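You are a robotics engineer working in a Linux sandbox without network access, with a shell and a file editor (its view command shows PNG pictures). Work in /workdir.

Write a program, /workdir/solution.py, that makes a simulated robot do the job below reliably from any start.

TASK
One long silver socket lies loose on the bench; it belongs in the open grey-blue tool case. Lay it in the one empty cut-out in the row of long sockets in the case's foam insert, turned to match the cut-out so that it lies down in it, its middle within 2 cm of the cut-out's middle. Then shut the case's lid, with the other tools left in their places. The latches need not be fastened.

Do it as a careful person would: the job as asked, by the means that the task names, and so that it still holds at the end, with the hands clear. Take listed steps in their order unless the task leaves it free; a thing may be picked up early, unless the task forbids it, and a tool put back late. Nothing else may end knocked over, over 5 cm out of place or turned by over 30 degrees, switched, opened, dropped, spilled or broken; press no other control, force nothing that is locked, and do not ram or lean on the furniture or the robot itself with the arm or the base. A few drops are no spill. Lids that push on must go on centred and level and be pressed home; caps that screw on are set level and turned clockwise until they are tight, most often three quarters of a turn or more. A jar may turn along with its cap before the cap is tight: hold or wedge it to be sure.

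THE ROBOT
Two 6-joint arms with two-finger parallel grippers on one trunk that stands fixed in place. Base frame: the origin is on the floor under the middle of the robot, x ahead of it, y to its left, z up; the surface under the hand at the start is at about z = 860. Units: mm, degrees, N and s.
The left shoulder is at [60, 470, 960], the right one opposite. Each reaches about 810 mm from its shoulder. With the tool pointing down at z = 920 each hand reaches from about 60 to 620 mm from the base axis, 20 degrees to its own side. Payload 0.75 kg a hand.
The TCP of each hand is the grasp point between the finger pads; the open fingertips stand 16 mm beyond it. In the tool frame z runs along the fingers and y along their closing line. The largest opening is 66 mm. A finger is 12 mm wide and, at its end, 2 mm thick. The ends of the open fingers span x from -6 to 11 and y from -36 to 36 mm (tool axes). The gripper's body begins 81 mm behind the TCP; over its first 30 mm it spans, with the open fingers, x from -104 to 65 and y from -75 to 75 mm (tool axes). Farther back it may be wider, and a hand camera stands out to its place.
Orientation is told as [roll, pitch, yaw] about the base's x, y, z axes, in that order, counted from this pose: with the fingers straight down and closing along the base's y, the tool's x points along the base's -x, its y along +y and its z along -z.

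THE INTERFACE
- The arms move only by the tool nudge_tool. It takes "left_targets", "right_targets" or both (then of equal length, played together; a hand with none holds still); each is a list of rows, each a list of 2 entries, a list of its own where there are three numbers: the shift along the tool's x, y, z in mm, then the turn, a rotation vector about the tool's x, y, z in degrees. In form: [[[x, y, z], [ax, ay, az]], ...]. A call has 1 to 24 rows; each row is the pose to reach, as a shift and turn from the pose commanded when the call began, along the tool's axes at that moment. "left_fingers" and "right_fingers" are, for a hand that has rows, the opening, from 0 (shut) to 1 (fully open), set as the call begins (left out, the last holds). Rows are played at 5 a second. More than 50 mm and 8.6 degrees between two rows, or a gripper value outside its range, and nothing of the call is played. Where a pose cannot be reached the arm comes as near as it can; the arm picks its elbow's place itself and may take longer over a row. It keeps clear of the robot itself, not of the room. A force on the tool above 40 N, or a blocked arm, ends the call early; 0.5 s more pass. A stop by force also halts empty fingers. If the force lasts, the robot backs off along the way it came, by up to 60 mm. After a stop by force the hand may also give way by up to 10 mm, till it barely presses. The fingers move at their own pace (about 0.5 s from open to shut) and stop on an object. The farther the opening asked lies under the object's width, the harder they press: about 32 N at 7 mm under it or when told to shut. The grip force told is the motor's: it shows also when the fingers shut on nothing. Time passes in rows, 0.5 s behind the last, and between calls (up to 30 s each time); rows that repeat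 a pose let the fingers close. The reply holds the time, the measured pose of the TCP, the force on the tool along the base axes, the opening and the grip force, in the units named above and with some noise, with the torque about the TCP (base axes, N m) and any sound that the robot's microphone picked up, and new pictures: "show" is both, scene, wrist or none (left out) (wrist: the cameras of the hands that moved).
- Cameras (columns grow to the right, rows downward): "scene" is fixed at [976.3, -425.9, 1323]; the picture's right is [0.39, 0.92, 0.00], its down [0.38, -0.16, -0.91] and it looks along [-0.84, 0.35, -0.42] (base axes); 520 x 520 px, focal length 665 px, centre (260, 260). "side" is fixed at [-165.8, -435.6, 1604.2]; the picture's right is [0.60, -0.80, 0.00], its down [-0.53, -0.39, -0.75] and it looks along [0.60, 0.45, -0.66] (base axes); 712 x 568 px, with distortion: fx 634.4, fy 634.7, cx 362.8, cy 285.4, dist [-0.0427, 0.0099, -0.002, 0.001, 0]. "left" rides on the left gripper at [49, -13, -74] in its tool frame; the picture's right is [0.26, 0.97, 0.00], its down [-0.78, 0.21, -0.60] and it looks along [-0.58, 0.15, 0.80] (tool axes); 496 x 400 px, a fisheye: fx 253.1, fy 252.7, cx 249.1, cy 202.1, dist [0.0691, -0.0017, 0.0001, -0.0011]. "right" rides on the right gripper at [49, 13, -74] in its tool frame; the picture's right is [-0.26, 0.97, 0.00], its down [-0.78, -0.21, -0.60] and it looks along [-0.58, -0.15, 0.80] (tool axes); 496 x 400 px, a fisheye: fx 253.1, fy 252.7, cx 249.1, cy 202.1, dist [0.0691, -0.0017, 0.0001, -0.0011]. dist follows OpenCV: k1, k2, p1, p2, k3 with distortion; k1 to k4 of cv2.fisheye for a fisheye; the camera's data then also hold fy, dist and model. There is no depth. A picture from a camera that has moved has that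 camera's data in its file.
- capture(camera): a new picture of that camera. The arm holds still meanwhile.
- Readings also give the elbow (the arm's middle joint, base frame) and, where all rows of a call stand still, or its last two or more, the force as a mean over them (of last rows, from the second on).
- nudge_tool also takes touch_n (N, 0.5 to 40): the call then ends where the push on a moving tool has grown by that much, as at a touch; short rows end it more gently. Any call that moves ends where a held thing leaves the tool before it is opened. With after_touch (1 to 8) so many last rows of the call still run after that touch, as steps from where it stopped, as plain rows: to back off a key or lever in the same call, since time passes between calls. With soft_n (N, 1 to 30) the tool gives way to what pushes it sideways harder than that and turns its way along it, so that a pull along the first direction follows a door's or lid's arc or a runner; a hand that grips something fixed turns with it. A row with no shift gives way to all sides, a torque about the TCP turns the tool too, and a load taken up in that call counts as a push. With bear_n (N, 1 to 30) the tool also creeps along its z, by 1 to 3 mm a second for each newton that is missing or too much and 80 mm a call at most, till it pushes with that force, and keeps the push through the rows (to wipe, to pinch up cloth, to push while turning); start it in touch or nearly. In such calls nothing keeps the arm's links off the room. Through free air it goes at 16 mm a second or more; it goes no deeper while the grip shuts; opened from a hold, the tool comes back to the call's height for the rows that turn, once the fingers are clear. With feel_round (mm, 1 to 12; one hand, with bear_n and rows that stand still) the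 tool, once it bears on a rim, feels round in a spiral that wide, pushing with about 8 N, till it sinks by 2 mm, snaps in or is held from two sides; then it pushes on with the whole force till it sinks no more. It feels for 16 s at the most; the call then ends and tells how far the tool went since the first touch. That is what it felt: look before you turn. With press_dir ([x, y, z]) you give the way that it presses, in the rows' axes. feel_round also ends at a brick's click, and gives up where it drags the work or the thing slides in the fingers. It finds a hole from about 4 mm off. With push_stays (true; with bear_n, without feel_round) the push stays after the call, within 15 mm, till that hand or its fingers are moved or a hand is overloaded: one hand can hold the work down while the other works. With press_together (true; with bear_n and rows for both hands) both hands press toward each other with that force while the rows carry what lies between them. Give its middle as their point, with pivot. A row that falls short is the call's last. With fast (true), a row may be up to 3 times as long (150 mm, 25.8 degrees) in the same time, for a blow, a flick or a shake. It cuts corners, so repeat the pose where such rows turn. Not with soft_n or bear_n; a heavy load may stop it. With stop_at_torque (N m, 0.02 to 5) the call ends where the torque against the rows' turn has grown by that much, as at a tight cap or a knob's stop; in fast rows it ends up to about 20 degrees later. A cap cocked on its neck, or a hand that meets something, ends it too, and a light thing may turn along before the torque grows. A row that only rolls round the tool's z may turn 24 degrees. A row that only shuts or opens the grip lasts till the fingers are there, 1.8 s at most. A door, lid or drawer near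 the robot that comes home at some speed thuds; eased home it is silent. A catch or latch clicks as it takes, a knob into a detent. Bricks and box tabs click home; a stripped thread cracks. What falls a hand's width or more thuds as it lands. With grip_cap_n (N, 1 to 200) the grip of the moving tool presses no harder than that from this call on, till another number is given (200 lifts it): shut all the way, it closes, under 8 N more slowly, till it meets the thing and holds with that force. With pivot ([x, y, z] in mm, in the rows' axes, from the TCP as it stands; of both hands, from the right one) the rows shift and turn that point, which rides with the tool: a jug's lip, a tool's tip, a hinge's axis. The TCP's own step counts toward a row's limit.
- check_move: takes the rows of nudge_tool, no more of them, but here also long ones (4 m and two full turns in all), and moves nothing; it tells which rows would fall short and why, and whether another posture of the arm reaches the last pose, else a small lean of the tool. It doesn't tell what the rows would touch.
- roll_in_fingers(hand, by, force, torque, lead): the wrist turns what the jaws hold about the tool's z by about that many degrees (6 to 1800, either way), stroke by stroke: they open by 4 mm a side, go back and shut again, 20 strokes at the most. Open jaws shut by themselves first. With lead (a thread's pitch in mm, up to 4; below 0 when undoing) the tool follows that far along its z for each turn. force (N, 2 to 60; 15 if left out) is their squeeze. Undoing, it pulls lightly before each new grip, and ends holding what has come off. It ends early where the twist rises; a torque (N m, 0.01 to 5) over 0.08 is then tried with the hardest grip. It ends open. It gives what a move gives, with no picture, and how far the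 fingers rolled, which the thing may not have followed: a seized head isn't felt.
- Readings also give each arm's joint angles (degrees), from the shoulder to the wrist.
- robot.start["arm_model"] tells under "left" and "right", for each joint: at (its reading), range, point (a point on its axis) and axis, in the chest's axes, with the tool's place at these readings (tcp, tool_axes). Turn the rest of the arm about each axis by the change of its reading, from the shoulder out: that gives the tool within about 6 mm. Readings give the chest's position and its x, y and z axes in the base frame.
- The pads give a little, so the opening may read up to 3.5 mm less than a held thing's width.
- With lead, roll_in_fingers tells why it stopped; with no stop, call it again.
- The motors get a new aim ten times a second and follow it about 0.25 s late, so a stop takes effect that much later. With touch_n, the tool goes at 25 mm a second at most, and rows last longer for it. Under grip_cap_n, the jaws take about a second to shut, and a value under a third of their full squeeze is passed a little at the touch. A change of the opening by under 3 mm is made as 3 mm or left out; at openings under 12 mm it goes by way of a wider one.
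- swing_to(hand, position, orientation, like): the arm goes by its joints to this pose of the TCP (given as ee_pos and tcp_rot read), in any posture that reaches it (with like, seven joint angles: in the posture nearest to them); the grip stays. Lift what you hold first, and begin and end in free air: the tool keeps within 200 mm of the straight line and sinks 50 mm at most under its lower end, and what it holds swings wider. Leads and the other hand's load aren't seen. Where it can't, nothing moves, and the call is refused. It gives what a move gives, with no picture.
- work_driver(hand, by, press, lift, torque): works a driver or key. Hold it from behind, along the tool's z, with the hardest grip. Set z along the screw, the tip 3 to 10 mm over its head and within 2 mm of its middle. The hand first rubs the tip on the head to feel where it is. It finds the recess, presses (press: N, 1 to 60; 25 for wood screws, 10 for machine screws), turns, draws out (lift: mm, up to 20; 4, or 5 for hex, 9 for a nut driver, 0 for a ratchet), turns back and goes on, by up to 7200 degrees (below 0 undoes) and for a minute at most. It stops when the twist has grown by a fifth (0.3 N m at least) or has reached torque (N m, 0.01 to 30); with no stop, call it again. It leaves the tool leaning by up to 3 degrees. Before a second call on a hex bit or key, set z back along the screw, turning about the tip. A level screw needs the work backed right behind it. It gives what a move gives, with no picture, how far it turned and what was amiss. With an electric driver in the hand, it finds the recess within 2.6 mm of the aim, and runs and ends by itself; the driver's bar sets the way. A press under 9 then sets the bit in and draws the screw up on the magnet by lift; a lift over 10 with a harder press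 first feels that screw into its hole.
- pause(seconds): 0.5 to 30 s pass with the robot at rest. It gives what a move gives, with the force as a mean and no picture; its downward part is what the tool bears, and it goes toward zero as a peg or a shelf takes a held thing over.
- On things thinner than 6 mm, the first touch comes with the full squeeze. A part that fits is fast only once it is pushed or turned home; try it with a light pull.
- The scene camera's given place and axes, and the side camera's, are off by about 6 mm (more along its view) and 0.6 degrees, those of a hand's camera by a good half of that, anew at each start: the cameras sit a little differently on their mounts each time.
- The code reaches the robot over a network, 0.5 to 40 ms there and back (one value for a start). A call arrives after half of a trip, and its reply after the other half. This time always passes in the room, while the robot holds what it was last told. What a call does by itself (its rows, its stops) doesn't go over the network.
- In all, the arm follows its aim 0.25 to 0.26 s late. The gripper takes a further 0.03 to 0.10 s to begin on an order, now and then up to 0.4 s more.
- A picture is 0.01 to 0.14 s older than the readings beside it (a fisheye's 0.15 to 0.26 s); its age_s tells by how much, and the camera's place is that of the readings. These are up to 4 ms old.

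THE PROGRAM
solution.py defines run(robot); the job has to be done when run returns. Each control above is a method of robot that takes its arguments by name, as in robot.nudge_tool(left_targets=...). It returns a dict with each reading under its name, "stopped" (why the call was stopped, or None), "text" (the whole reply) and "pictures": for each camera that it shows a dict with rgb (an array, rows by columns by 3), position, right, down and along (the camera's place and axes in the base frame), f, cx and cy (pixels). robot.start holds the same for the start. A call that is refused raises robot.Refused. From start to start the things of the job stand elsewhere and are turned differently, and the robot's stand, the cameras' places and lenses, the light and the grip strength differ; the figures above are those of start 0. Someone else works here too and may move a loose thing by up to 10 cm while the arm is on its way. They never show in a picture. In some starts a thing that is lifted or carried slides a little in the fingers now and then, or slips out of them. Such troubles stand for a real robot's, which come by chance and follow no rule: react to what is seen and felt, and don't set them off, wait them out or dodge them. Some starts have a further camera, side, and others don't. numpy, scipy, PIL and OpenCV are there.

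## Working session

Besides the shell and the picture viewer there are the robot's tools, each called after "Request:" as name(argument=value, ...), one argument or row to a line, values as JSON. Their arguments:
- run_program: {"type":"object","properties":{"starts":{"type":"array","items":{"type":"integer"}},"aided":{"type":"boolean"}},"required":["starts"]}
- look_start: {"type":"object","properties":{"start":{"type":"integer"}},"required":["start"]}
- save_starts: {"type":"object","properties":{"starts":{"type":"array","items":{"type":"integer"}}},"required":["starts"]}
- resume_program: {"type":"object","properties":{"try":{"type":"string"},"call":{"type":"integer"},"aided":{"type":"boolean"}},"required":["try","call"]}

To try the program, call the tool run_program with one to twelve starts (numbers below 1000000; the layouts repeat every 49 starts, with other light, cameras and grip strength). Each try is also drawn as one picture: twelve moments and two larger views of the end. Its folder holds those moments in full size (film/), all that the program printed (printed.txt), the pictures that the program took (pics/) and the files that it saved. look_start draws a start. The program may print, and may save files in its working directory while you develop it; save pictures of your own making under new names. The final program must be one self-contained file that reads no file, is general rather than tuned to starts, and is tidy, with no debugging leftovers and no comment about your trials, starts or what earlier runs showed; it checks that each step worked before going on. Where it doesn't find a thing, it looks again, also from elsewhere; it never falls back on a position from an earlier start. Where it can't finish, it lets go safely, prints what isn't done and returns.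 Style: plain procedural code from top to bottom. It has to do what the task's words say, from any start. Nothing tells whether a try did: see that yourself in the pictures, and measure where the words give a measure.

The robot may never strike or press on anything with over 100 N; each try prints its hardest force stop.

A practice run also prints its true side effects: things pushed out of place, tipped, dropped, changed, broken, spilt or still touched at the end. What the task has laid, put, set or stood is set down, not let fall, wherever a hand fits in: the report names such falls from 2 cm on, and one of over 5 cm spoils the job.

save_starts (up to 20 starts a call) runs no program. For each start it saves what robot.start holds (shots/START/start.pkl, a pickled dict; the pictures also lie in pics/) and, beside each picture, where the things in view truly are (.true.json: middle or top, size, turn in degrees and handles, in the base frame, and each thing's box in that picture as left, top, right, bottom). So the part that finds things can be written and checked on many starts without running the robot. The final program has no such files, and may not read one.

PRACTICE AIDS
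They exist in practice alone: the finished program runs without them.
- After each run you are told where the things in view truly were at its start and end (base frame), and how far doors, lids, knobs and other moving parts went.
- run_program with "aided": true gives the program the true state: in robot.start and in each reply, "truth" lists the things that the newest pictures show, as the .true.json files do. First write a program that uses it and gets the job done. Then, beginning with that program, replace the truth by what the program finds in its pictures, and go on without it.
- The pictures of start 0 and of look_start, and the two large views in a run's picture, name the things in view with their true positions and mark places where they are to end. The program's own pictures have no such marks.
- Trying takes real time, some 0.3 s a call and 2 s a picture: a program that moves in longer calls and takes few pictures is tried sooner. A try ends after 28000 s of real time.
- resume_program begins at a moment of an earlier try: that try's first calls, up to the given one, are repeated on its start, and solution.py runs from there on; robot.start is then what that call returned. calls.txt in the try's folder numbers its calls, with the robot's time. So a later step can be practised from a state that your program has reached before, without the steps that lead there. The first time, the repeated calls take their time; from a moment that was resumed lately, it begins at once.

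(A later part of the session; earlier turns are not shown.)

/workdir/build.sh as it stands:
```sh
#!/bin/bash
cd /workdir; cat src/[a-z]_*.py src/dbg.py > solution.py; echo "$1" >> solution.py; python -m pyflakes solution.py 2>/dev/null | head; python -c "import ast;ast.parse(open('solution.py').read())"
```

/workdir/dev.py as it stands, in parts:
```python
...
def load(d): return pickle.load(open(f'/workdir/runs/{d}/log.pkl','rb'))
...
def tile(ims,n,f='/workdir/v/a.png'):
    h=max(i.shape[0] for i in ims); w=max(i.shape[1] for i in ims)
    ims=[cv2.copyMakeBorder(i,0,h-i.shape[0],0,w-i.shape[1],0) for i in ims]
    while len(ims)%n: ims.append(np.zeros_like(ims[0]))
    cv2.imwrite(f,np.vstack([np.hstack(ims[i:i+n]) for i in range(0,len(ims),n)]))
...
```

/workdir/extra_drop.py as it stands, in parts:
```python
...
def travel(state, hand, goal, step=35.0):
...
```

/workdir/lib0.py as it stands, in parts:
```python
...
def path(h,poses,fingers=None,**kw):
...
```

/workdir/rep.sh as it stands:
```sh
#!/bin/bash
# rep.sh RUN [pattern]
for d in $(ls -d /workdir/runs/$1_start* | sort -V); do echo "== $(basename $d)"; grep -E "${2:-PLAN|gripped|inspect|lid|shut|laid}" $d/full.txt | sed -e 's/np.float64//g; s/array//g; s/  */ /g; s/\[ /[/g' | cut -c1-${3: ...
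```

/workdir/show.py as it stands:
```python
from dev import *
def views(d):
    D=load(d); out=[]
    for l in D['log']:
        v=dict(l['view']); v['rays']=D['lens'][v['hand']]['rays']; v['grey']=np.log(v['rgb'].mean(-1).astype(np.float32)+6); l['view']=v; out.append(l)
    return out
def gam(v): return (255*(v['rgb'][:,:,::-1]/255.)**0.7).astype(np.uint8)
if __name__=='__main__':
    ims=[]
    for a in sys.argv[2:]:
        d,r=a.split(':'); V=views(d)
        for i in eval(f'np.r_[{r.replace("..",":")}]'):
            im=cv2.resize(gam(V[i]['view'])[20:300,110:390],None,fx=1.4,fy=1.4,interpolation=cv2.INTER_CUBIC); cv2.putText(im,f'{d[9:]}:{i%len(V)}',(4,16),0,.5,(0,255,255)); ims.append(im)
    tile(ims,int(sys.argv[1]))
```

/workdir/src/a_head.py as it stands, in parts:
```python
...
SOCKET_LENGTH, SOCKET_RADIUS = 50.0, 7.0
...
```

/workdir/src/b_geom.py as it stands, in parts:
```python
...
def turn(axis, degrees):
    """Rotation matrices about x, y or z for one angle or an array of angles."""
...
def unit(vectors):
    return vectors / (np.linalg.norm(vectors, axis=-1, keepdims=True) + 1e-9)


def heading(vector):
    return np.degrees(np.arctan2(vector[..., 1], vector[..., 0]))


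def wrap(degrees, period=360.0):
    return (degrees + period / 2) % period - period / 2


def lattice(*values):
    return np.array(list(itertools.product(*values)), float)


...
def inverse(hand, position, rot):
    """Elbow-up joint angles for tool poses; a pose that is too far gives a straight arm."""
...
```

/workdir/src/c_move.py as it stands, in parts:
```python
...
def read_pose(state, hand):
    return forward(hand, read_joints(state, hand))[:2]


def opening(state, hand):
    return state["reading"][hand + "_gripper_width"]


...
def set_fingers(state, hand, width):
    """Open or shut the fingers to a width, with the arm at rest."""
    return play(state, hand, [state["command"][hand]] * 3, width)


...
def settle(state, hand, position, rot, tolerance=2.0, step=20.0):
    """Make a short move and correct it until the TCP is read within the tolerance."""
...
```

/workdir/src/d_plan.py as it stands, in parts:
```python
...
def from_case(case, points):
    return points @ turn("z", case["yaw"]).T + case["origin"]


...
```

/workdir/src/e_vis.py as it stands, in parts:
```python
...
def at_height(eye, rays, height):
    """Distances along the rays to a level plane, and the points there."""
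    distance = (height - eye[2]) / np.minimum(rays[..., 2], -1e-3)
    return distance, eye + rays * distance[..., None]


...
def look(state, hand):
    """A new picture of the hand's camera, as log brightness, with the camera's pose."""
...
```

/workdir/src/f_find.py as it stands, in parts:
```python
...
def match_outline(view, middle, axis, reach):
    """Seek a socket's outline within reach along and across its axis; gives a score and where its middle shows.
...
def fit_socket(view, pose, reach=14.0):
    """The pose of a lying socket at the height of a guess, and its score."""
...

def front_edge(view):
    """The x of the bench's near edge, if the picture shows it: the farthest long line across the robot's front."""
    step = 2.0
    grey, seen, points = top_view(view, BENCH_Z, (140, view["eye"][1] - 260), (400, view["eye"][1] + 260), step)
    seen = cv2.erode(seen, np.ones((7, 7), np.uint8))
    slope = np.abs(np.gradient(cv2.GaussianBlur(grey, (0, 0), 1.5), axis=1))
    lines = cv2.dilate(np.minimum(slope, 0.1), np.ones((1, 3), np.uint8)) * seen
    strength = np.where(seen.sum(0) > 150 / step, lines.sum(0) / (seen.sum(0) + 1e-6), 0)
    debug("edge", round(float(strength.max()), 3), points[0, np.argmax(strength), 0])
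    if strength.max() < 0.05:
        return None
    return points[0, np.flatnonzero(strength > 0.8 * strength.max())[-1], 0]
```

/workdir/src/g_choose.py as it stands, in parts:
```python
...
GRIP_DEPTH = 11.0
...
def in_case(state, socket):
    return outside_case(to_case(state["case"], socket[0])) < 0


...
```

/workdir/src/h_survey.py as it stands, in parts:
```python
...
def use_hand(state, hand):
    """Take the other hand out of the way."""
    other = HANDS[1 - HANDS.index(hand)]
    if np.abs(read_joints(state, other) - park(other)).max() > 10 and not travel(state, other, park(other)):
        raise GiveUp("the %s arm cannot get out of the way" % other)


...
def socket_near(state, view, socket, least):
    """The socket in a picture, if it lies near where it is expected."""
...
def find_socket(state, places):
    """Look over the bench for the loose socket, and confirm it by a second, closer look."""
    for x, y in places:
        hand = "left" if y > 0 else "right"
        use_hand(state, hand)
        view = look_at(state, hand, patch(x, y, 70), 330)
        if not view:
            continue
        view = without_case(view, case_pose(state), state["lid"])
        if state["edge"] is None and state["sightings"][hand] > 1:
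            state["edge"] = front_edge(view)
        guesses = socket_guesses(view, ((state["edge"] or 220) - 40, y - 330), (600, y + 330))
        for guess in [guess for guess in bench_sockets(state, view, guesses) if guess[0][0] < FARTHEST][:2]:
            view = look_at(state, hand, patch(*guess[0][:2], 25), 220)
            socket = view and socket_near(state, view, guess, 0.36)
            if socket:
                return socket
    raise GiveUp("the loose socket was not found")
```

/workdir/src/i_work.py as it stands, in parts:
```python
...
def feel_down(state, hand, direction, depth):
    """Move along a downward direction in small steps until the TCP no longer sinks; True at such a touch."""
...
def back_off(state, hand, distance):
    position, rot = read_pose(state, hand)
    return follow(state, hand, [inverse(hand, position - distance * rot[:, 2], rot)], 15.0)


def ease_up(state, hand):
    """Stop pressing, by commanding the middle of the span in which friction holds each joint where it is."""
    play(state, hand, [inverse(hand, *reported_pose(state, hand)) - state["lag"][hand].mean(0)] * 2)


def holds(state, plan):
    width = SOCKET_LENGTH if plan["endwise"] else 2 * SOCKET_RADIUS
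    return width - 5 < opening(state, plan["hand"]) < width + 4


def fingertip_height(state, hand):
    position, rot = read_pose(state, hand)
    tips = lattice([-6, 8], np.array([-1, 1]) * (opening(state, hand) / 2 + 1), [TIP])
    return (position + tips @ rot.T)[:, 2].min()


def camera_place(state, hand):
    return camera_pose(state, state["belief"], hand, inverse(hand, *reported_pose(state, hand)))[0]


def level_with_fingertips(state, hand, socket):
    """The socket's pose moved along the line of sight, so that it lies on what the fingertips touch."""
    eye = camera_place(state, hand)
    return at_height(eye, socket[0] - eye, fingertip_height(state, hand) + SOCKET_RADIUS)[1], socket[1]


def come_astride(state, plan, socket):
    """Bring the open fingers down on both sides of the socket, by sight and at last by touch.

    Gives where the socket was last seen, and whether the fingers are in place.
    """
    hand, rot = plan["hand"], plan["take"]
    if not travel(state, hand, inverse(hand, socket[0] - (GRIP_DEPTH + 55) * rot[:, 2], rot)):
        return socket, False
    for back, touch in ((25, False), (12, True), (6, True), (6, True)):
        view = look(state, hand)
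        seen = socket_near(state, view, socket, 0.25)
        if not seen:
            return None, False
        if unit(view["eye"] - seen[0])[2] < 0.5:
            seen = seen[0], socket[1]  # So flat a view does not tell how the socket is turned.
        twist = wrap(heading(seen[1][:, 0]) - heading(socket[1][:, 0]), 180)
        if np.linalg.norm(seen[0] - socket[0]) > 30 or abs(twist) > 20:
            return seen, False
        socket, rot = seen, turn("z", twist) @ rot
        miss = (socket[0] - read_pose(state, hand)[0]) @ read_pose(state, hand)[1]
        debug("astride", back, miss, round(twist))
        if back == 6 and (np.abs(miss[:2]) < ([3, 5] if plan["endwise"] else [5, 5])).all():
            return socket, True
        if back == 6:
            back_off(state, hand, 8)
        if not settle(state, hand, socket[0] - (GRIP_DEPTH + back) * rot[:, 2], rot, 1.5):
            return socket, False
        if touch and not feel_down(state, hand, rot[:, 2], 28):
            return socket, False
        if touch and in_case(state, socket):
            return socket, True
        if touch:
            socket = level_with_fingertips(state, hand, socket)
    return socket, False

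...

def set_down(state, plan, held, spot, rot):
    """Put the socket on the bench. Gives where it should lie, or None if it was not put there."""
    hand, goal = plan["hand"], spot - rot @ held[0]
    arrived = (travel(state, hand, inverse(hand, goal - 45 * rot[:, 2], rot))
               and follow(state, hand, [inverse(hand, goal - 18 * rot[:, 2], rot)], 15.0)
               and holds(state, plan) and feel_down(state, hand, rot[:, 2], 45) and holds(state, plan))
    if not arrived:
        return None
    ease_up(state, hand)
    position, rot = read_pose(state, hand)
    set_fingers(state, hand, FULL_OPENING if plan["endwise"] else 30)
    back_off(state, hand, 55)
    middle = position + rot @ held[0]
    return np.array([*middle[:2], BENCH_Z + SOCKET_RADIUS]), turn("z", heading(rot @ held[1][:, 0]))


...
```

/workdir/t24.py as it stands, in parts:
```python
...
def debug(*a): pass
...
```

```bash
cd /workdir && sed -e 's/np.float64//g; s/array//g; s/  */ /g; s/\[ /[/g' runs/022_start78/full.txt | cut -c1-210; grep -n -i "stop\|moved" runs/022_start78/calls.txt | head; sed -n 20,60p runs/022_start78/calls.txt | cut -c1-140; ./rep.sh 022 "slot" 150
```

```text
[1] sight right False None 0.26 0.83 [665.8 -181.5 855. ] [5.2 -7.4 -102.1]
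[2] sight right False 3 0.74 1.0 [410.1 -8.2 855.3] [1.3 -2.9 -33.4]
[3] sight right True 3 0.81 1.0 [390.1 -17.5 860.7] [-0. 0.2 -33.8]
[4] sight right True 3 0.71 1.0 [388.6 -12.2 861.3] [-0. 0.5 -34.3]
[5] sight left True 3 0.81 1.0 [394.6 -24.8 865.6] [-2.3 0.8 -30.4]
[6] sight left True 3 0.83 1.0 [395.7 -10.4 856.4] [-0.8 0.7 -32.8]
[7] sight left True 3 0.85 1.0 [394.5 -16.2 860.4] [-0.5 0.1 -33.5]
[8] edge 0.096 268.0
[8] socket left [(0.54, ([376.8, 150.8]), -4), (0.35, ([275.3, 414.3]), 66), (0.3, ([263. , -55.9]), 81)]
[9] socket left [(0.63, ([378.3, 149.2]), 1), (0.64, ([378.3, 149.2]), 1)]
[9] PLAN left 108 True [419. 220. 867.] 91,45,0 10,5,0 edge 274.0
[10] socket left [(0.58, ([381.1, 149.1]), -3), (0.58, ([381.1, 149.4]), -3)]
[10] astride 25 [-1.1 0.9 65.7] 0
[11] socket left [(0.62, ([382. , 146.9]), 2)]
[11] astride 12 [-2.2 0.5 37.2] 0
[11] touch 2.5 of 7.0 [-13.9, 14.8, 11.5]
[12] socket left [(0.49, ([384.3, 160.4]), -3)]
[12] astride 6 [9.1 0.1 5.1] 0
[12] touch 1.8 of 7.0 [-15.1, 16.1, 12.4]
[13] socket left [(0.47, ([384.8, 162.4]), 1)]
[13] astride 6 [2.9 -2.6 11.6] 0
[13] gripped 0.0 [2. -2.2 12.1]
[14] sight left True 3 0.81 0.92 [397. -13.4 859.6] [-0.7 0.5 -33.2]
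[15] sight right True 3 0.78 0.94 [395.4 -11.5 865.8] [-0. 0.2 -33.6]
[16] sight left True 3 0.77 1.0 [396.3 -11.2 858.7] [-0.2 0. -33.9]
[16] stray area 0
[17] socket left [(0.38, ([278.3, -63.5]), 94)]
[18] socket left [(0.36, ([234.3, -49.4]), 80)]
[19] socket left [(0.37, ([505.2, 41.8]), 110)]
[20] socket left []
[21] socket left []
[22] socket left [(0.38, ([270.8, 102.4]), 94), (0.32, ([270.4, 91.2]), 65), (0.39, ([250.4, 58.3]), 22)]
[23] socket left [(0.45, ([554.5, 391.6]), 141), (0.43, ([251.3, 235.3]), 0)]
[24] socket right [(0.31, ([264.9, -252.5]), 90), (0.36, ([272.5, -43. ]), 71), (0.43, ([261.3, -191.6]), 117)]
[25] socket right [(0.35, ([251.9, -182.1]), 11)]
[26] socket right [(0.3, ([571.9, -635.6]), 173)]
[27] socket left [(0.55, ([273.6, 108.9]), 92), (0.31, ([249.8, 61. ]), 29), (0.49, ([253.3, 126.4]), 7)]
[28] socket right [(0.36, ([265.3, -170. ]), -8), (0.34, ([258.4, -98.5]), 145), (0.34, ([275.1, -127.9]), 92)]
20 48.5 s nudge_tool
21 48.5 s capture
22 52.2 s nudge_tool
23 52.2 s capture
24 54.9 s nudge_tool
25 60.3 s nudge_tool
26 62.0 s nudge_tool
27 62.0 s capture
28 63.5 s nudge_tool
29 64.5 s nudge_tool
30 64.5 s capture
31 65.9 s nudge_tool
32 66.8 s nudge_tool
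33 67.7 s nudge_tool
34 68.7 s nudge_tool
35 69.6 s nudge_tool
36 69.6 s capture
37 70.9 s nudge_tool
38 71.8 s nudge_tool
39 72.8 s nudge_tool
40 73.7 s nudge_tool
41 73.7 s capture
42 75.0 s nudge_tool
43 76.5 s nudge_tool
44 78.0 s nudge_tool
45 79.3 s nudge_tool
46 80.6 s nudge_tool
47 85.8 s nudge_tool
48 85.8 s capture
49 92.1 s nudge_tool
50 93.2 s nudge_tool
51 97.9 s nudge_tool
52 97.9 s capture
53 103.3 s nudge_tool
54 108.1 s nudge_tool
55 108.1 s capture
56 112.8 s nudge_tool
57 112.8 s capture
58 118.7 s nudge_tool
59 120.8 s nudge_tool
60 120.8 s capture
== 022_start52
[20] slot -1 1.08 shift -0.1 [-26.5 26.5 -26.5 26.5 -26. 26.5] aside 2.2 eye [-142.7 -14.3 199.7]
[21] slot 0 1.0 shift -0.1 [-25.5 26. -26. 26.5 -25. 26. ] aside -0.8 eye [77.7 -13.1 225.9]
== 022_start53
[17] slot 0 1.0 shift 0.1 [-27. 24.5 -28. 24.5 -26.5 24.5] aside 0.8 eye [-127. 26.1 209. ]
[18] slot -1 1.09 shift 0.6 [-24.5 27.5 -25. 27. -25. 26.5] aside 1.1 eye [-123.2 -44.6 205.5]
== 022_start59
[16] slot 0 1.0 shift 1.0 [-24.5 27. -25.5 26. -25. 25.5] aside 2.3 eye [-127.8 -23.8 215.6]
[17] slot 0 1.0 shift 0.9 [-24.5 27.5 -25. 26.5 -25. 26. ] aside -2.2 eye [133. -42.9 206.4]
== 022_start60
[15] slot -2 1.11 shift -0.6 [-26.5 25. -26.5 25.5 -25.5 26. ] aside 2.0 eye [-114.6 -1.7 216.8]
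[16] slot 0 1.0 shift -1.0 [-27. 24.5 -26.5 25. -25. 25.5] aside -1.4 eye [113.5 11.5 209.4]
== 022_start67
[20] slot 0 1.0 shift 0.1 [-25.5 26. -26. 26. -25.5 26. ] aside 1.5 eye [-118. -18. 211.]
[21] slot 0 1.0 shift 0.0 [-25. 27. -25. 27.5 -24.5 26. ] aside -3.1 eye [46.5 -57.8 226.9]
== 022_start78
== 022_start111
[16] slot 0 1.0 shift -0.5 [-26. 25.5 -25.5 26.5 -25.5 25.5] aside -1.9 eye [117.7 -32.9 216.1]
[17] slot -1 1.1 shift -0.2 [-28. 24.5 -28. 24.5 -27. 24.5] aside 1.4 eye [-114. 16.2 211.4]
== 022_start125
[19] slot 0 1.0 shift -0.6 [-27. 25. -27. 25.5 -26. 26. ] aside 0.8 eye [-123.1 7.6 219.8]
[20] slot -2 1.04 shift -0.1 [-24.5 27.5 -24.5 28.5 -24.5 27. ] aside -3.9 eye [138.6 -69.9 190.4]
```

View /workdir/runs/022_start78/film.png

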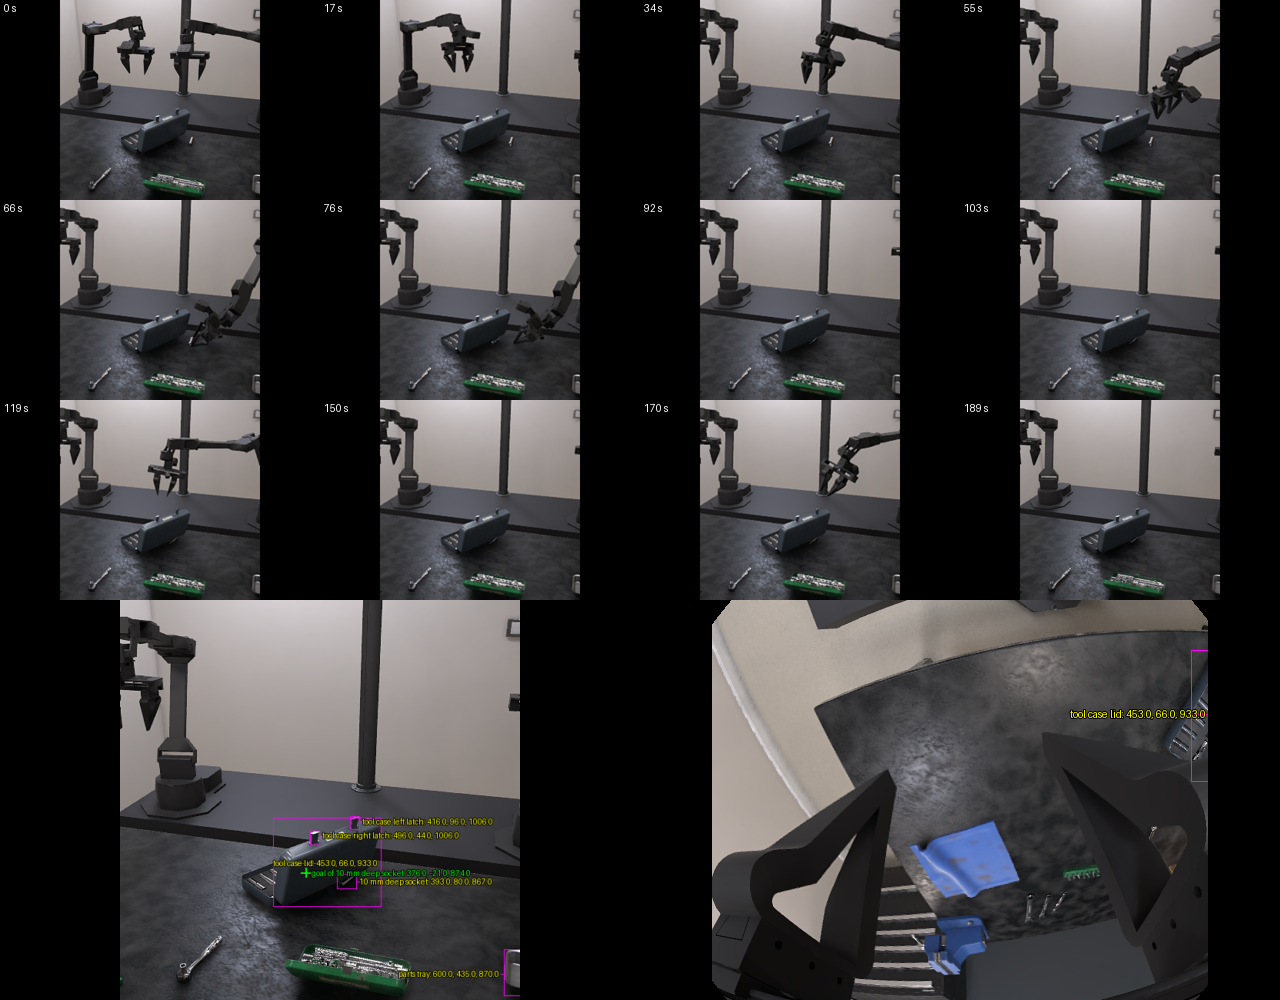

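```bash
cd /workdir && ls -d runs/*start29 runs/*start78 runs/*start3 runs/*start4 runs/*start18 runs/*start52 runs/*start53 runs/*start67; for d in runs/*start29; do echo == $d; sed -e 's/np.float64//g; s/array//g; s/  */ /g; s/\[ /[/g' $d/full.txt | grep -E "PLAN|astride|touch|gripped" | cut -c1-130|head -14; done; cat dev.py; python - <<'EOF'
from show import *
V=views('022_start78')
ims=[]
for i in (9,10,11,12):
    l=V[i]; v=l['view']; print(i,l['pose'][0].round(1),v['eye'].round(1),l['width'], inverse('left',*l['pose']).round(1))
    im=cv2.resize(gam(v),None,fx=1.3,fy=1.3); ims.append(im)
tile(ims,2)
EOF
```

```text
runs/009_start18
runs/009_start29
runs/009_start3
runs/009_start4
runs/010_start18
runs/010_start29
runs/010_start3
runs/010_start4
runs/022_start52
runs/022_start53
runs/022_start67
runs/022_start78
== runs/009_start29
== runs/010_start29
[9] PLAN left 102 True [417. 220. 867.] 90,45,0 -150,0,0 edge 272.0
[10] astride 25 [0.3 1. 62.6] -2
[11] astride 12 [1.4 -0.3 34.9] -1
[11] touch 4.4 of 10.5 [-11.5, 14.5, 12.1]
[12] astride 6 [4.1 -1.6 10.2] -19
[12] touch 3.2 of 10.5 [-9.5, 15.1, 14.6]
[13] astride 6 [4.8 -0.6 9.5] 19
[13] touch 2.7 of 7.0 [-12.2, 11.6, 10.2]
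[13] PLAN left 98 True [417. 220. 867.] 87,45,0 -150,0,0 edge 272.0
[14] astride 25 [-1.7 -4.9 69.9] 18
[15] astride 12 [3.3 -0.8 33.8] -19
[15] touch 5.0 of 10.5 [-13.7, 12.9, 10.5]
[16] astride 6 [2.8 -0.1 11.7] -19
[16] gripped 49.9 [2.8 -0.1 11.7] [-1.5 -3. -0. ]
import glob,pickle,sys,time
src=''.join(open(f).read() for f in sorted(glob.glob('/workdir/src/[a-z]_*.py')))
exec(src)
np.set_printoptions(precision=1,suppress=True,linewidth=220)
def view_of(l):
    h=l['cam']; st={'reading':l['r']}
    return make_view(l['pic'],*read_pose(st,h),l['r'][h+'_gripper_width'])
def load(d): return pickle.load(open(f'/workdir/runs/{d}/log.pkl','rb'))
def overlay(l,view,paint,pose,sc=1.5,rows=260):
    origin,rot=pose; eye=(view['eye']-origin)@rot
    rays=cv2.resize(view['rays'],None,fx=sc,fy=sc)@(view['axes'].T@rot)
    m=paint(eye,unit(rays.reshape(-1,3)))[0].reshape(rays.shape[:2]); m=np.nan_to_num(m,nan=0)
    e=(np.abs(np.diff(m,axis=0,append=0))+np.abs(np.diff(m,axis=1,append=0)))>0.01
    im=cv2.resize((255*(l['pic']['rgb'][:,:,::-1]/255.)**0.7).astype(np.uint8),None,fx=sc,fy=sc,interpolation=cv2.INTER_CUBIC)
    fr=cv2.resize(view['free'].astype(np.uint8),im.shape[1::-1],interpolation=cv2.INTER_NEAREST)
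    im[e&(fr>0)]=(im[e&(fr>0)]*.5+np.array([0,0,255])*.5).astype(np.uint8)
    cs,_=cv2.findContours(fr,cv2.RETR_LIST,cv2.CHAIN_APPROX_NONE); cv2.drawContours(im,cs,-1,(0,255,0),1)
    return im[:int(rows*sc)]
def tile(ims,n,f='/workdir/v/a.png'):
    h=max(i.shape[0] for i in ims); w=max(i.shape[1] for i in ims)
    ims=[cv2.copyMakeBorder(i,0,h-i.shape[0],0,w-i.shape[1],0) for i in ims]
    while len(ims)%n: ims.append(np.zeros_like(ims[0]))
    cv2.imwrite(f,np.vstack([np.hstack(ims[i:i+n]) for i in range(0,len(ims),n)]))
def debug(*a): print(*a)
def ypr(R):
    a=Rotation.from_matrix(R@np.diag([1.,-1,-1])).as_euler('ZXY',degrees=True); return '%.0f,%.0f,%.0f'%(a[0],a[2],a[1])
debug_plan={}
9 [379.  196.5 912.8] [363.6 285.3 931.7] 66.0 [-22.8  10.  119.5 -60.5  47.6 108.1]
10 [380.9 174.7 891.7] [365.6 263.6 910.2] 66.0 [-25.9  14.4 118.2 -64.5  44.2 110.7]
11 [384.2 157.6 880.4] [368.8 246.5 898.4] 66.0 [-27.9  17.5 116.4 -67.   42.5 111.6]
12 [387.2 168.6 880.5] [371.5 257.5 898.9] 66.0 [-26.3  16.9 117.  -66.2  43.1 112.5]
```

View /workdir/v/a.png

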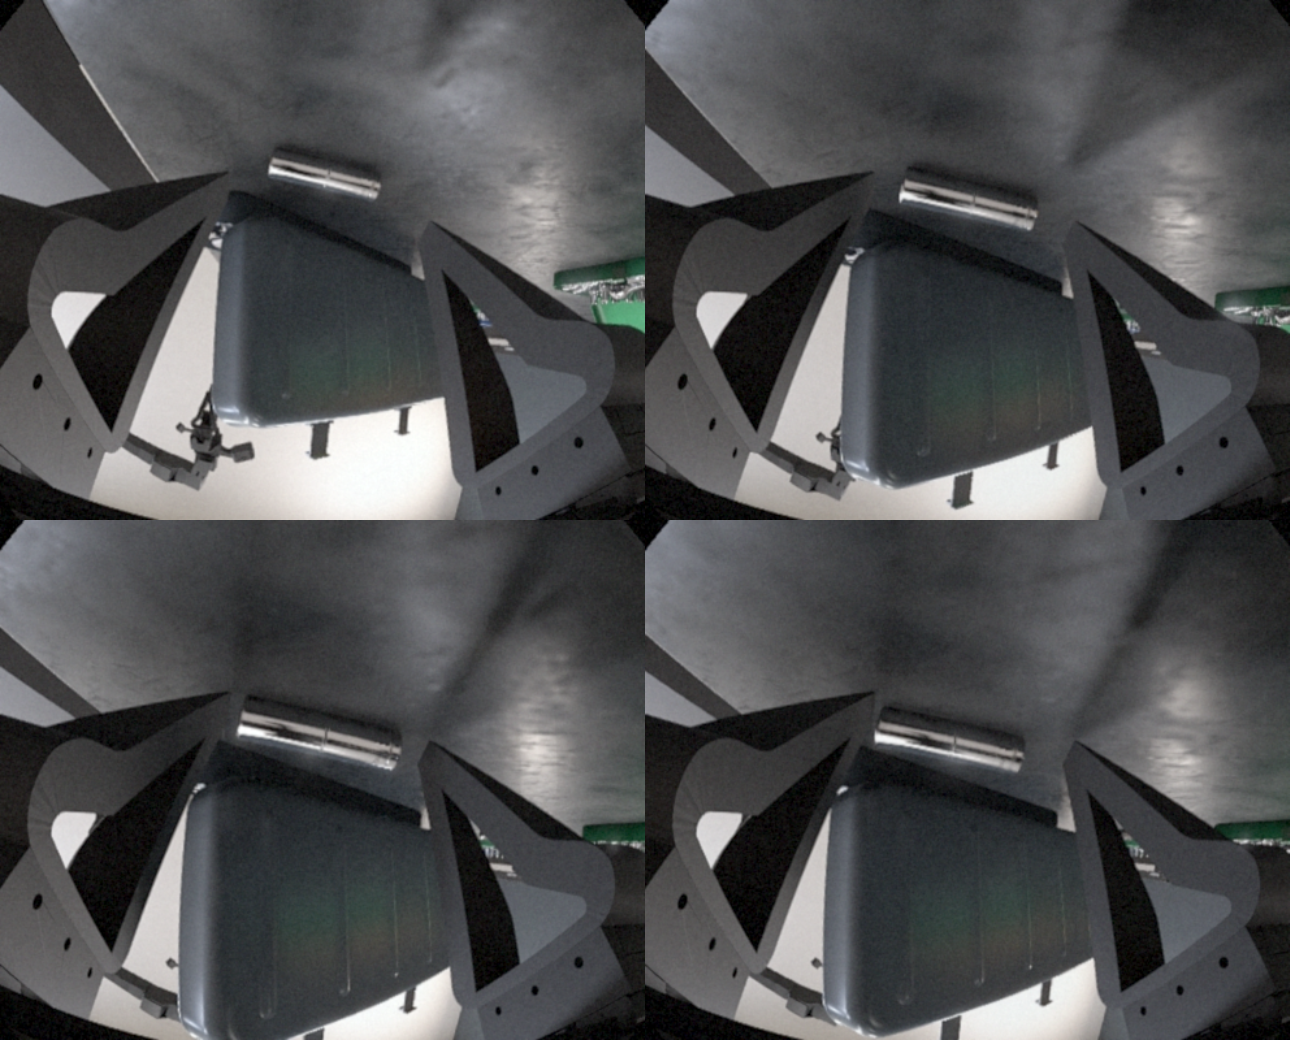

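```bash
cd /workdir && cat > t30.py <<'EOF'
from show import *
import re,os
rows=[]
for d in sorted(glob.glob('runs/01[0-9]_*')+glob.glob('runs/02*')):
    if not os.path.exists(d+'/log.pkl'): continue
    L=open(d+'/full.txt').read().split('\n'); D=None
    for i,l in enumerate(L):
        m=re.match(r'\[(\d+)\] astride 6',l)
        if m:
            D=D or load(os.path.basename(d)); e=D['log'][int(m.group(1))-1]
            p,R=e['pose']; rows.append((np.degrees(np.arcsin(-R[2,0])),np.degrees(np.arcsin(R[2,1])),e['width'],p[2]-860,(p+R@[0,0,16])[2]-860-abs(R[2,1])*(e['width']/2+1)))
rows=np.array(rows); print(len(rows))
for lo in range(-50,50,10):
    s=rows[(rows[:,0]>=lo-3)&(rows[:,0]<lo+7)]
    if len(s): print(lo,len(s),'pitch',s[:,0].mean().round(1),'tipmid height',np.median(s[:,4]).round(1),s[:,4].std().round(1),'implied x',(np.median(s[:,4]/np.sin(np.radians(s[:,0])))).round(1), np.unique(s[:,2].round()))
for d,idx in (('022_start78',(9,10,11,12)),('010_start29',(9,10,11,12,15))):
  V=views(d)
  for i in idx:
    v=V[i]['view']; pose,s=fit_socket(v,(np.array([381,149,867.]),np.eye(3)))
    ray=unit(pose[0]-v['eye']); out=[]
    for k in range(-20,21,4):
        out.append(round(match_outline(v,pose[0]+k*ray,np.array([1.,0,0]),(3,3))[0],2))
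    print(d,i,pose[0],round(ray[2],2),out)
EOF
python t30.py
```

```text
126
-40 6 pitch -35.7 tipmid height 2.1 1.5 implied x -3.5 [36. 37. 38. 66.]
-30 29 pitch -25.5 tipmid height 0.2 4.5 implied x -0.4 [36. 37.]
-20 24 pitch -18.7 tipmid height -0.5 4.7 implied x 2.1 [34. 36. 37. 66.]
-10 6 pitch -9.3 tipmid height 0.5 3.5 implied x -2.8 [35. 36. 37.]
0 32 pitch -0.1 tipmid height -0.2 1.4 implied x -45.8 [35. 36. 37.]
10 13 pitch 11.1 tipmid height -0.6 2.5 implied x -3.5 [36. 37.]
20 8 pitch 20.2 tipmid height 1.0 1.6 implied x 2.8 [36. 37.]
30 2 pitch 32.6 tipmid height 4.1 0.1 implied x 7.6 [36. 37.]
40 6 pitch 45.3 tipmid height 7.6 0.7 implied x 10.7 [36. 66.]
022_start78 9 [381. 149. 867.] -0.43 [0.4, 0.45, 0.47, 0.49, 0.5, 0.57, 0.55, 0.42, 0.35, 0.36, 0.35]
022_start78 10 [381.4 150.6 867. ] -0.35 [0.28, 0.39, 0.5, 0.48, 0.51, 0.59, 0.6, 0.49, 0.42, 0.41, 0.35]
022_start78 11 [382.6 145.6 867. ] -0.29 [0.21, 0.36, 0.49, 0.54, 0.63, 0.67, 0.55, 0.5, 0.42, 0.26, 0.2]
022_start78 12 [382.6 148.8 867. ] -0.28 [0.17, 0.24, 0.44, 0.48, 0.47, 0.52, 0.58, 0.5, 0.42, 0.42, 0.34]
010_start29 9 [380.7 149.  867. ] -0.44 [0.41, 0.46, 0.47, 0.47, 0.53, 0.59, 0.51, 0.43, 0.41, 0.36, 0.29]
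010_start29 10 [380.9 149.8 867. ] -0.37 [0.27, 0.4, 0.48, 0.5, 0.5, 0.63, 0.55, 0.47, 0.41, 0.29, 0.11]
010_start29 11 [380.7 146.5 867. ] -0.29 [0.18, 0.44, 0.47, 0.51, 0.59, 0.65, 0.52, 0.49, 0.41, 0.34, 0.17]
010_start29 12 [379.2 144.7 867. ] -0.27 [0.43, 0.45, 0.48, 0.54, 0.69, 0.62, 0.55, 0.49, 0.42, 0.31, 0.08]
010_start29 15 [380.4 145.5 867. ] -0.28 [0.34, 0.46, 0.47, 0.51, 0.66, 0.6, 0.53, 0.44, 0.41, 0.39, 0.32]
```

```bash
cd /workdir && ./rep.sh 022 "PLAN|astride|touch|gripped|held|down" 130 | sed -n '/start52/,/start53/p;/start67/,/start78/p'; cat > t31.py <<'EOF'
from show import *
import re,os
for d in sorted(glob.glob('runs/01[0-9]_*')+glob.glob('runs/02*')):
    if not os.path.exists(d+'/log.pkl'): continue
    L=open(d+'/full.txt').read().replace('np.float64','').replace('array','').split('\n'); V=None
    for i,l in enumerate(L):
        m=re.match(r'\[(\d+)\] astride (\d+)',l)
        q=re.search(r'\(\[\s*([-\d.]+)\s*,\s*([-\d.]+)\s*\]\), (-?\d+)',L[i-1]) if m and 'socket' in L[i-1] else None
        if q:
            V=V or views(os.path.basename(d)); v=V[int(m.group(1))-1]['view']
            mid=np.array([float(q.group(1)),float(q.group(2)),867.]); ax=turn('z',float(q.group(3)))[:,0]
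            ray=unit(mid-v['eye'])
            if ray[2]>-0.55 and 'start29' not in d and 'start78' not in d:
                out=[round(match_outline(v,mid+k*ray,ax,(3,3))[0],2) for k in range(-20,21,4)]
                print(d[5:],m.group(1),m.group(2),mid[:2],round(ray[2],2),out)
EOF
python t31.py
```

```text
== 022_start52
[9] PLAN left 105 True [287. 100. 867.] -88,-20,-0 -90,-15,0 edge 232.0
[10] astride 25 [0.8 0.3 66.9] -1
[11] astride 12 [1.1 -0.8 36.9] 0
[11] touch 12.9 of 17.5 [2.5, 1.5, 15.7]
[12] astride 6 [-1.7 2.2 10.2] 0
[12] gripped 49.8 [-1.6 2.3 10.2]
[12] touch 20.2 of 24.5 [2.6, 0.8, 11.6]
[12] PLAN right 41 False None 0,-35,10 78,-35,0 edge 232.0
[13] astride 25 [4.8 -0.8 67.6] 0
[14] astride 12 [-0.2 -0.1 35.1] 1
[14] touch 6.9 of 14.0 [-8.7, -22.5, 5.4]
[15] astride 6 [-0.5 1.7 12.1] 0
[15] gripped 13.2 [-0.9 1.7 12.2]
[16] held 13.0 0.29 [-1.5 -1.1 11.7] 0.29 [-1.5 -1.1 11.7]
[17] held 13.0 0.45 [0. 1.8 13.1] 0.45 [0. 1.8 13.1]
[18] held 13.0 0.44 [-1.2 0.9 12.3] 0.44 [-1.2 0.9 12.3]
[18] touch 11.9 of 17.5 [-0.3, -3.2, 11.4]
[18] down [1.8 -0.9 1.3] -0.8
[23] touch 20.0 of 28.0 [6.2, 5.1, 20.5]
== 022_start53
== 022_start67
[9] PLAN left 109 False [333. 70. 867.] 1,-35,-5 40,-35,0 edge 278.0
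[10] astride 25 [-0.9 -0. 67.1] 0
[11] astride 12 [0.6 0.7 36.2] 1
[11] touch 9.1 of 14.0 [-15.0, 15.7, 10.8]
[12] astride 6 [0.4 -2.5 11.9] 0
[12] gripped 13.2 [0.3 -2.9 12.4]
[12] touch 12.5 of 17.5 [0.7, -16.8, 15.2]
[12] PLAN right 12 False None 44,-25,0 66,-25,0 edge 278.0
[13] astride 25 [-2. 6.4 64.2] -4
[14] astride 12 [-0.6 1.7 35.3] 0
[14] touch 19.1 of 24.5 [-10.7, -20.5, 7.5]
[15] astride 6 [-0.5 1.9 0.6] 0
[15] gripped 13.2 [-5.6 0.1 8.5]
[16] held 13.2 0.3 [-7.2 1.1 8. ] 0.33 [-7.6 0.9 7.7]
[17] held 13.2 0.29 [-7.1 0.9 7.9] 0.32 [-7.5 0.7 7.7]
[18] held 13.2 0.3 [-7.1 0.7 7.9] 0.33 [-8.6 0.7 7.2]
[18] touch 22.1 of 28.0 [1.0, -0.1, 8.7]
[18] down [0.9 -0.1 -9.2] 0.3
[23] touch 10.7 of 17.5 [2.2, -3.5, 10.6]
== 022_start78
010_start18 11 12 [384.1 101.5] -0.52 [0.3, 0.35, 0.36, 0.44, 0.57, 0.53, 0.46, 0.34, 0.19, 0.11, 0.12]
010_start18 12 6 [382.9 101.2] -0.47 [0.17, 0.24, 0.35, 0.39, 0.4, 0.35, 0.39, 0.45, 0.38, 0.33, 0.0]
017_start735052 10 25 [342.9  90.4] -0.43 [0.29, 0.3, 0.31, 0.37, 0.31, 0.33, 0.33, 0.34, 0.38, 0.34, 0.3]
017_start735052 11 12 [343.7  90.4] -0.38 [0.23, 0.28, 0.25, 0.24, 0.26, 0.32, 0.34, 0.36, 0.35, 0.28, 0.19]
017_start735052 12 6 [340.5  90.8] -0.35 [0.04, 0.08, 0.09, 0.13, 0.19, 0.33, 0.34, 0.41, 0.38, 0.36, 0.27]
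020_start65 12 6 [343.9 106. ] -0.52 [0.15, 0.21, 0.3, 0.37, 0.34, 0.31, 0.3, 0.3, 0.28, 0.27, 0.2]
```

```bash
cd /workdir && python - <<'EOF'
p='src/i_work.py'; s=open(p).read()
a=s.index('def level_with_fingertips'); b=s.index('def set_down')
s=s[:a]+'''def level_with_fingertips(state, hand, socket):
    """The socket's pose moved along the line of sight, so that it lies on what the fingertips touch."""
    eye = camera_place(state, hand)
    return at_height(eye, socket[0] - eye, fingertip_height(state, hand) + SOCKET_RADIUS)[1], socket[1]


def socket_ahead(state, plan, socket):
    """The socket as the approaching hand sees it, or None."""
    view = look(state, plan["hand"])
    seen = socket_near(state, view, socket, 0.25)
    if seen and unit(view["eye"] - seen[0])[2] < 0.5:
        seen = seen[0], socket[1]  # So flat a view does not tell how the socket is turned.
    return range_by_length(view, seen) if seen and plan["endwise"] else seen


def come_astride(state, plan, socket):
    """Bring the open fingers down on both sides of the socket, by sight and at last by touch.

    Gives where the socket was last seen, and whether the fingers are in place.
    """
    hand, rot, endwise = plan["hand"], plan["take"], plan["endwise"]
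    # Of leaning fingertips only the low corners reach down to the socket's ends.
    aim = np.array([8.5 * max(-rot[2, 0], 0) if endwise else 0, 0, GRIP_DEPTH])
    if not travel(state, hand, inverse(hand, socket[0] - rot @ (aim + [0, 0, 55]), rot)):
        return socket, False
    for back, touch in ((25, False), (12, True), (6, True), (6, True)):
        seen = socket_ahead(state, plan, socket)
        if not seen:
            return None, False
        twist = wrap(heading(seen[1][:, 0]) - heading(socket[1][:, 0]), 180)
        if np.linalg.norm(seen[0] - socket[0]) > 30 or abs(twist) > 20:
            return seen, False
        socket, rot = seen, turn("z", twist) @ rot
        position, facing = read_pose(state, hand)
        miss = (socket[0] - position) @ facing - aim
        debug("astride", back, miss, round(twist), socket[0])
        if back == 6 and abs(miss[0]) < (3 if endwise else 5) and abs(miss[1]) < 5:
            return socket, True
        if back == 6:
            back_off(state, hand, 8)
        if not settle(state, hand, socket[0] - rot @ (aim + [0, 0, back]), rot, 1.5):
            return socket, False
        if touch and not feel_down(state, hand, rot[:, 2], 28):
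            return socket, False
        if touch and in_case(state, socket):
            return socket, True
        if touch and not endwise:
            socket = level_with_fingertips(state, hand, socket)
    return socket, False


def pick_up(state, plan, socket):
    """Grip the socket and lift it. Gives where it was last seen, and its pose in the tool if it is held."""
    hand = plan["hand"]
    use_hand(state, hand)
    set_fingers(state, hand, plan["width"])
    socket, astride = come_astride(state, plan, socket)
    if astride:
        ease_up(state, hand)
        set_fingers(state, hand, 0)
        if not plan["endwise"]:
            socket = level_with_fingertips(state, hand, socket)
        debug("gripped", opening(state, hand), (socket[0] - read_pose(state, hand)[0]) @ read_pose(state, hand)[1])
        if not holds(state, plan):
            set_fingers(state, hand, plan["width"])
    position, rot = read_pose(state, hand)
    back_off(state, hand, 35)
    if not astride:
        return socket, None
    if not holds(state, plan):
        return None, None
    along = rot[:, 1] if plan["endwise"] else rot[:, 0]
    return socket, ((socket[0] - position) @ rot * [1, 0, 1], rot.T @ turn("z", heading(along)))


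'''+s[b:]
open(p,'w').write(s)
p='src/f_find.py'; s=open(p).read()
a=s.index('def front_edge')
s=s[:a]+'''def range_by_length(view, pose):
    """The pose of a socket that is seen from its side, moved along the line of sight until its length matches."""
    middles = pose[0] + np.outer(np.arange(-18, 19, 2), unit(pose[0] - view["eye"]))
    fits = [match_outline(view, middle, pose[1][:, 0], (3.0, 3.0)) for middle in middles]
    return fits[np.argmax(np.convolve([fit[0] for fit in fits], [1, 2, 1], "same"))][1], pose[1]


'''+s[a:]
open(p,'w').write(s)
p='src/k_run.py'; s=open(p).read()
open(p,'w').write(s)
p='src/h_survey.py'; s=open(p).read()
s=s.replace('''    """Look over the bench for the loose socket, and confirm it by a second, closer look."""
    for x, y in places:
''','''    """Look at these places and behind the lid for the loose socket, and confirm it by a second, closer look."""
    behind_lid = from_case(state["case"], lattice([-60, 60], [150], [0]))
    for x, y in [*places, *behind_lid[:, :2]]:
''')
open(p,'w').write(s)
EOF
./build.sh ""
```

```text
(no output)
```

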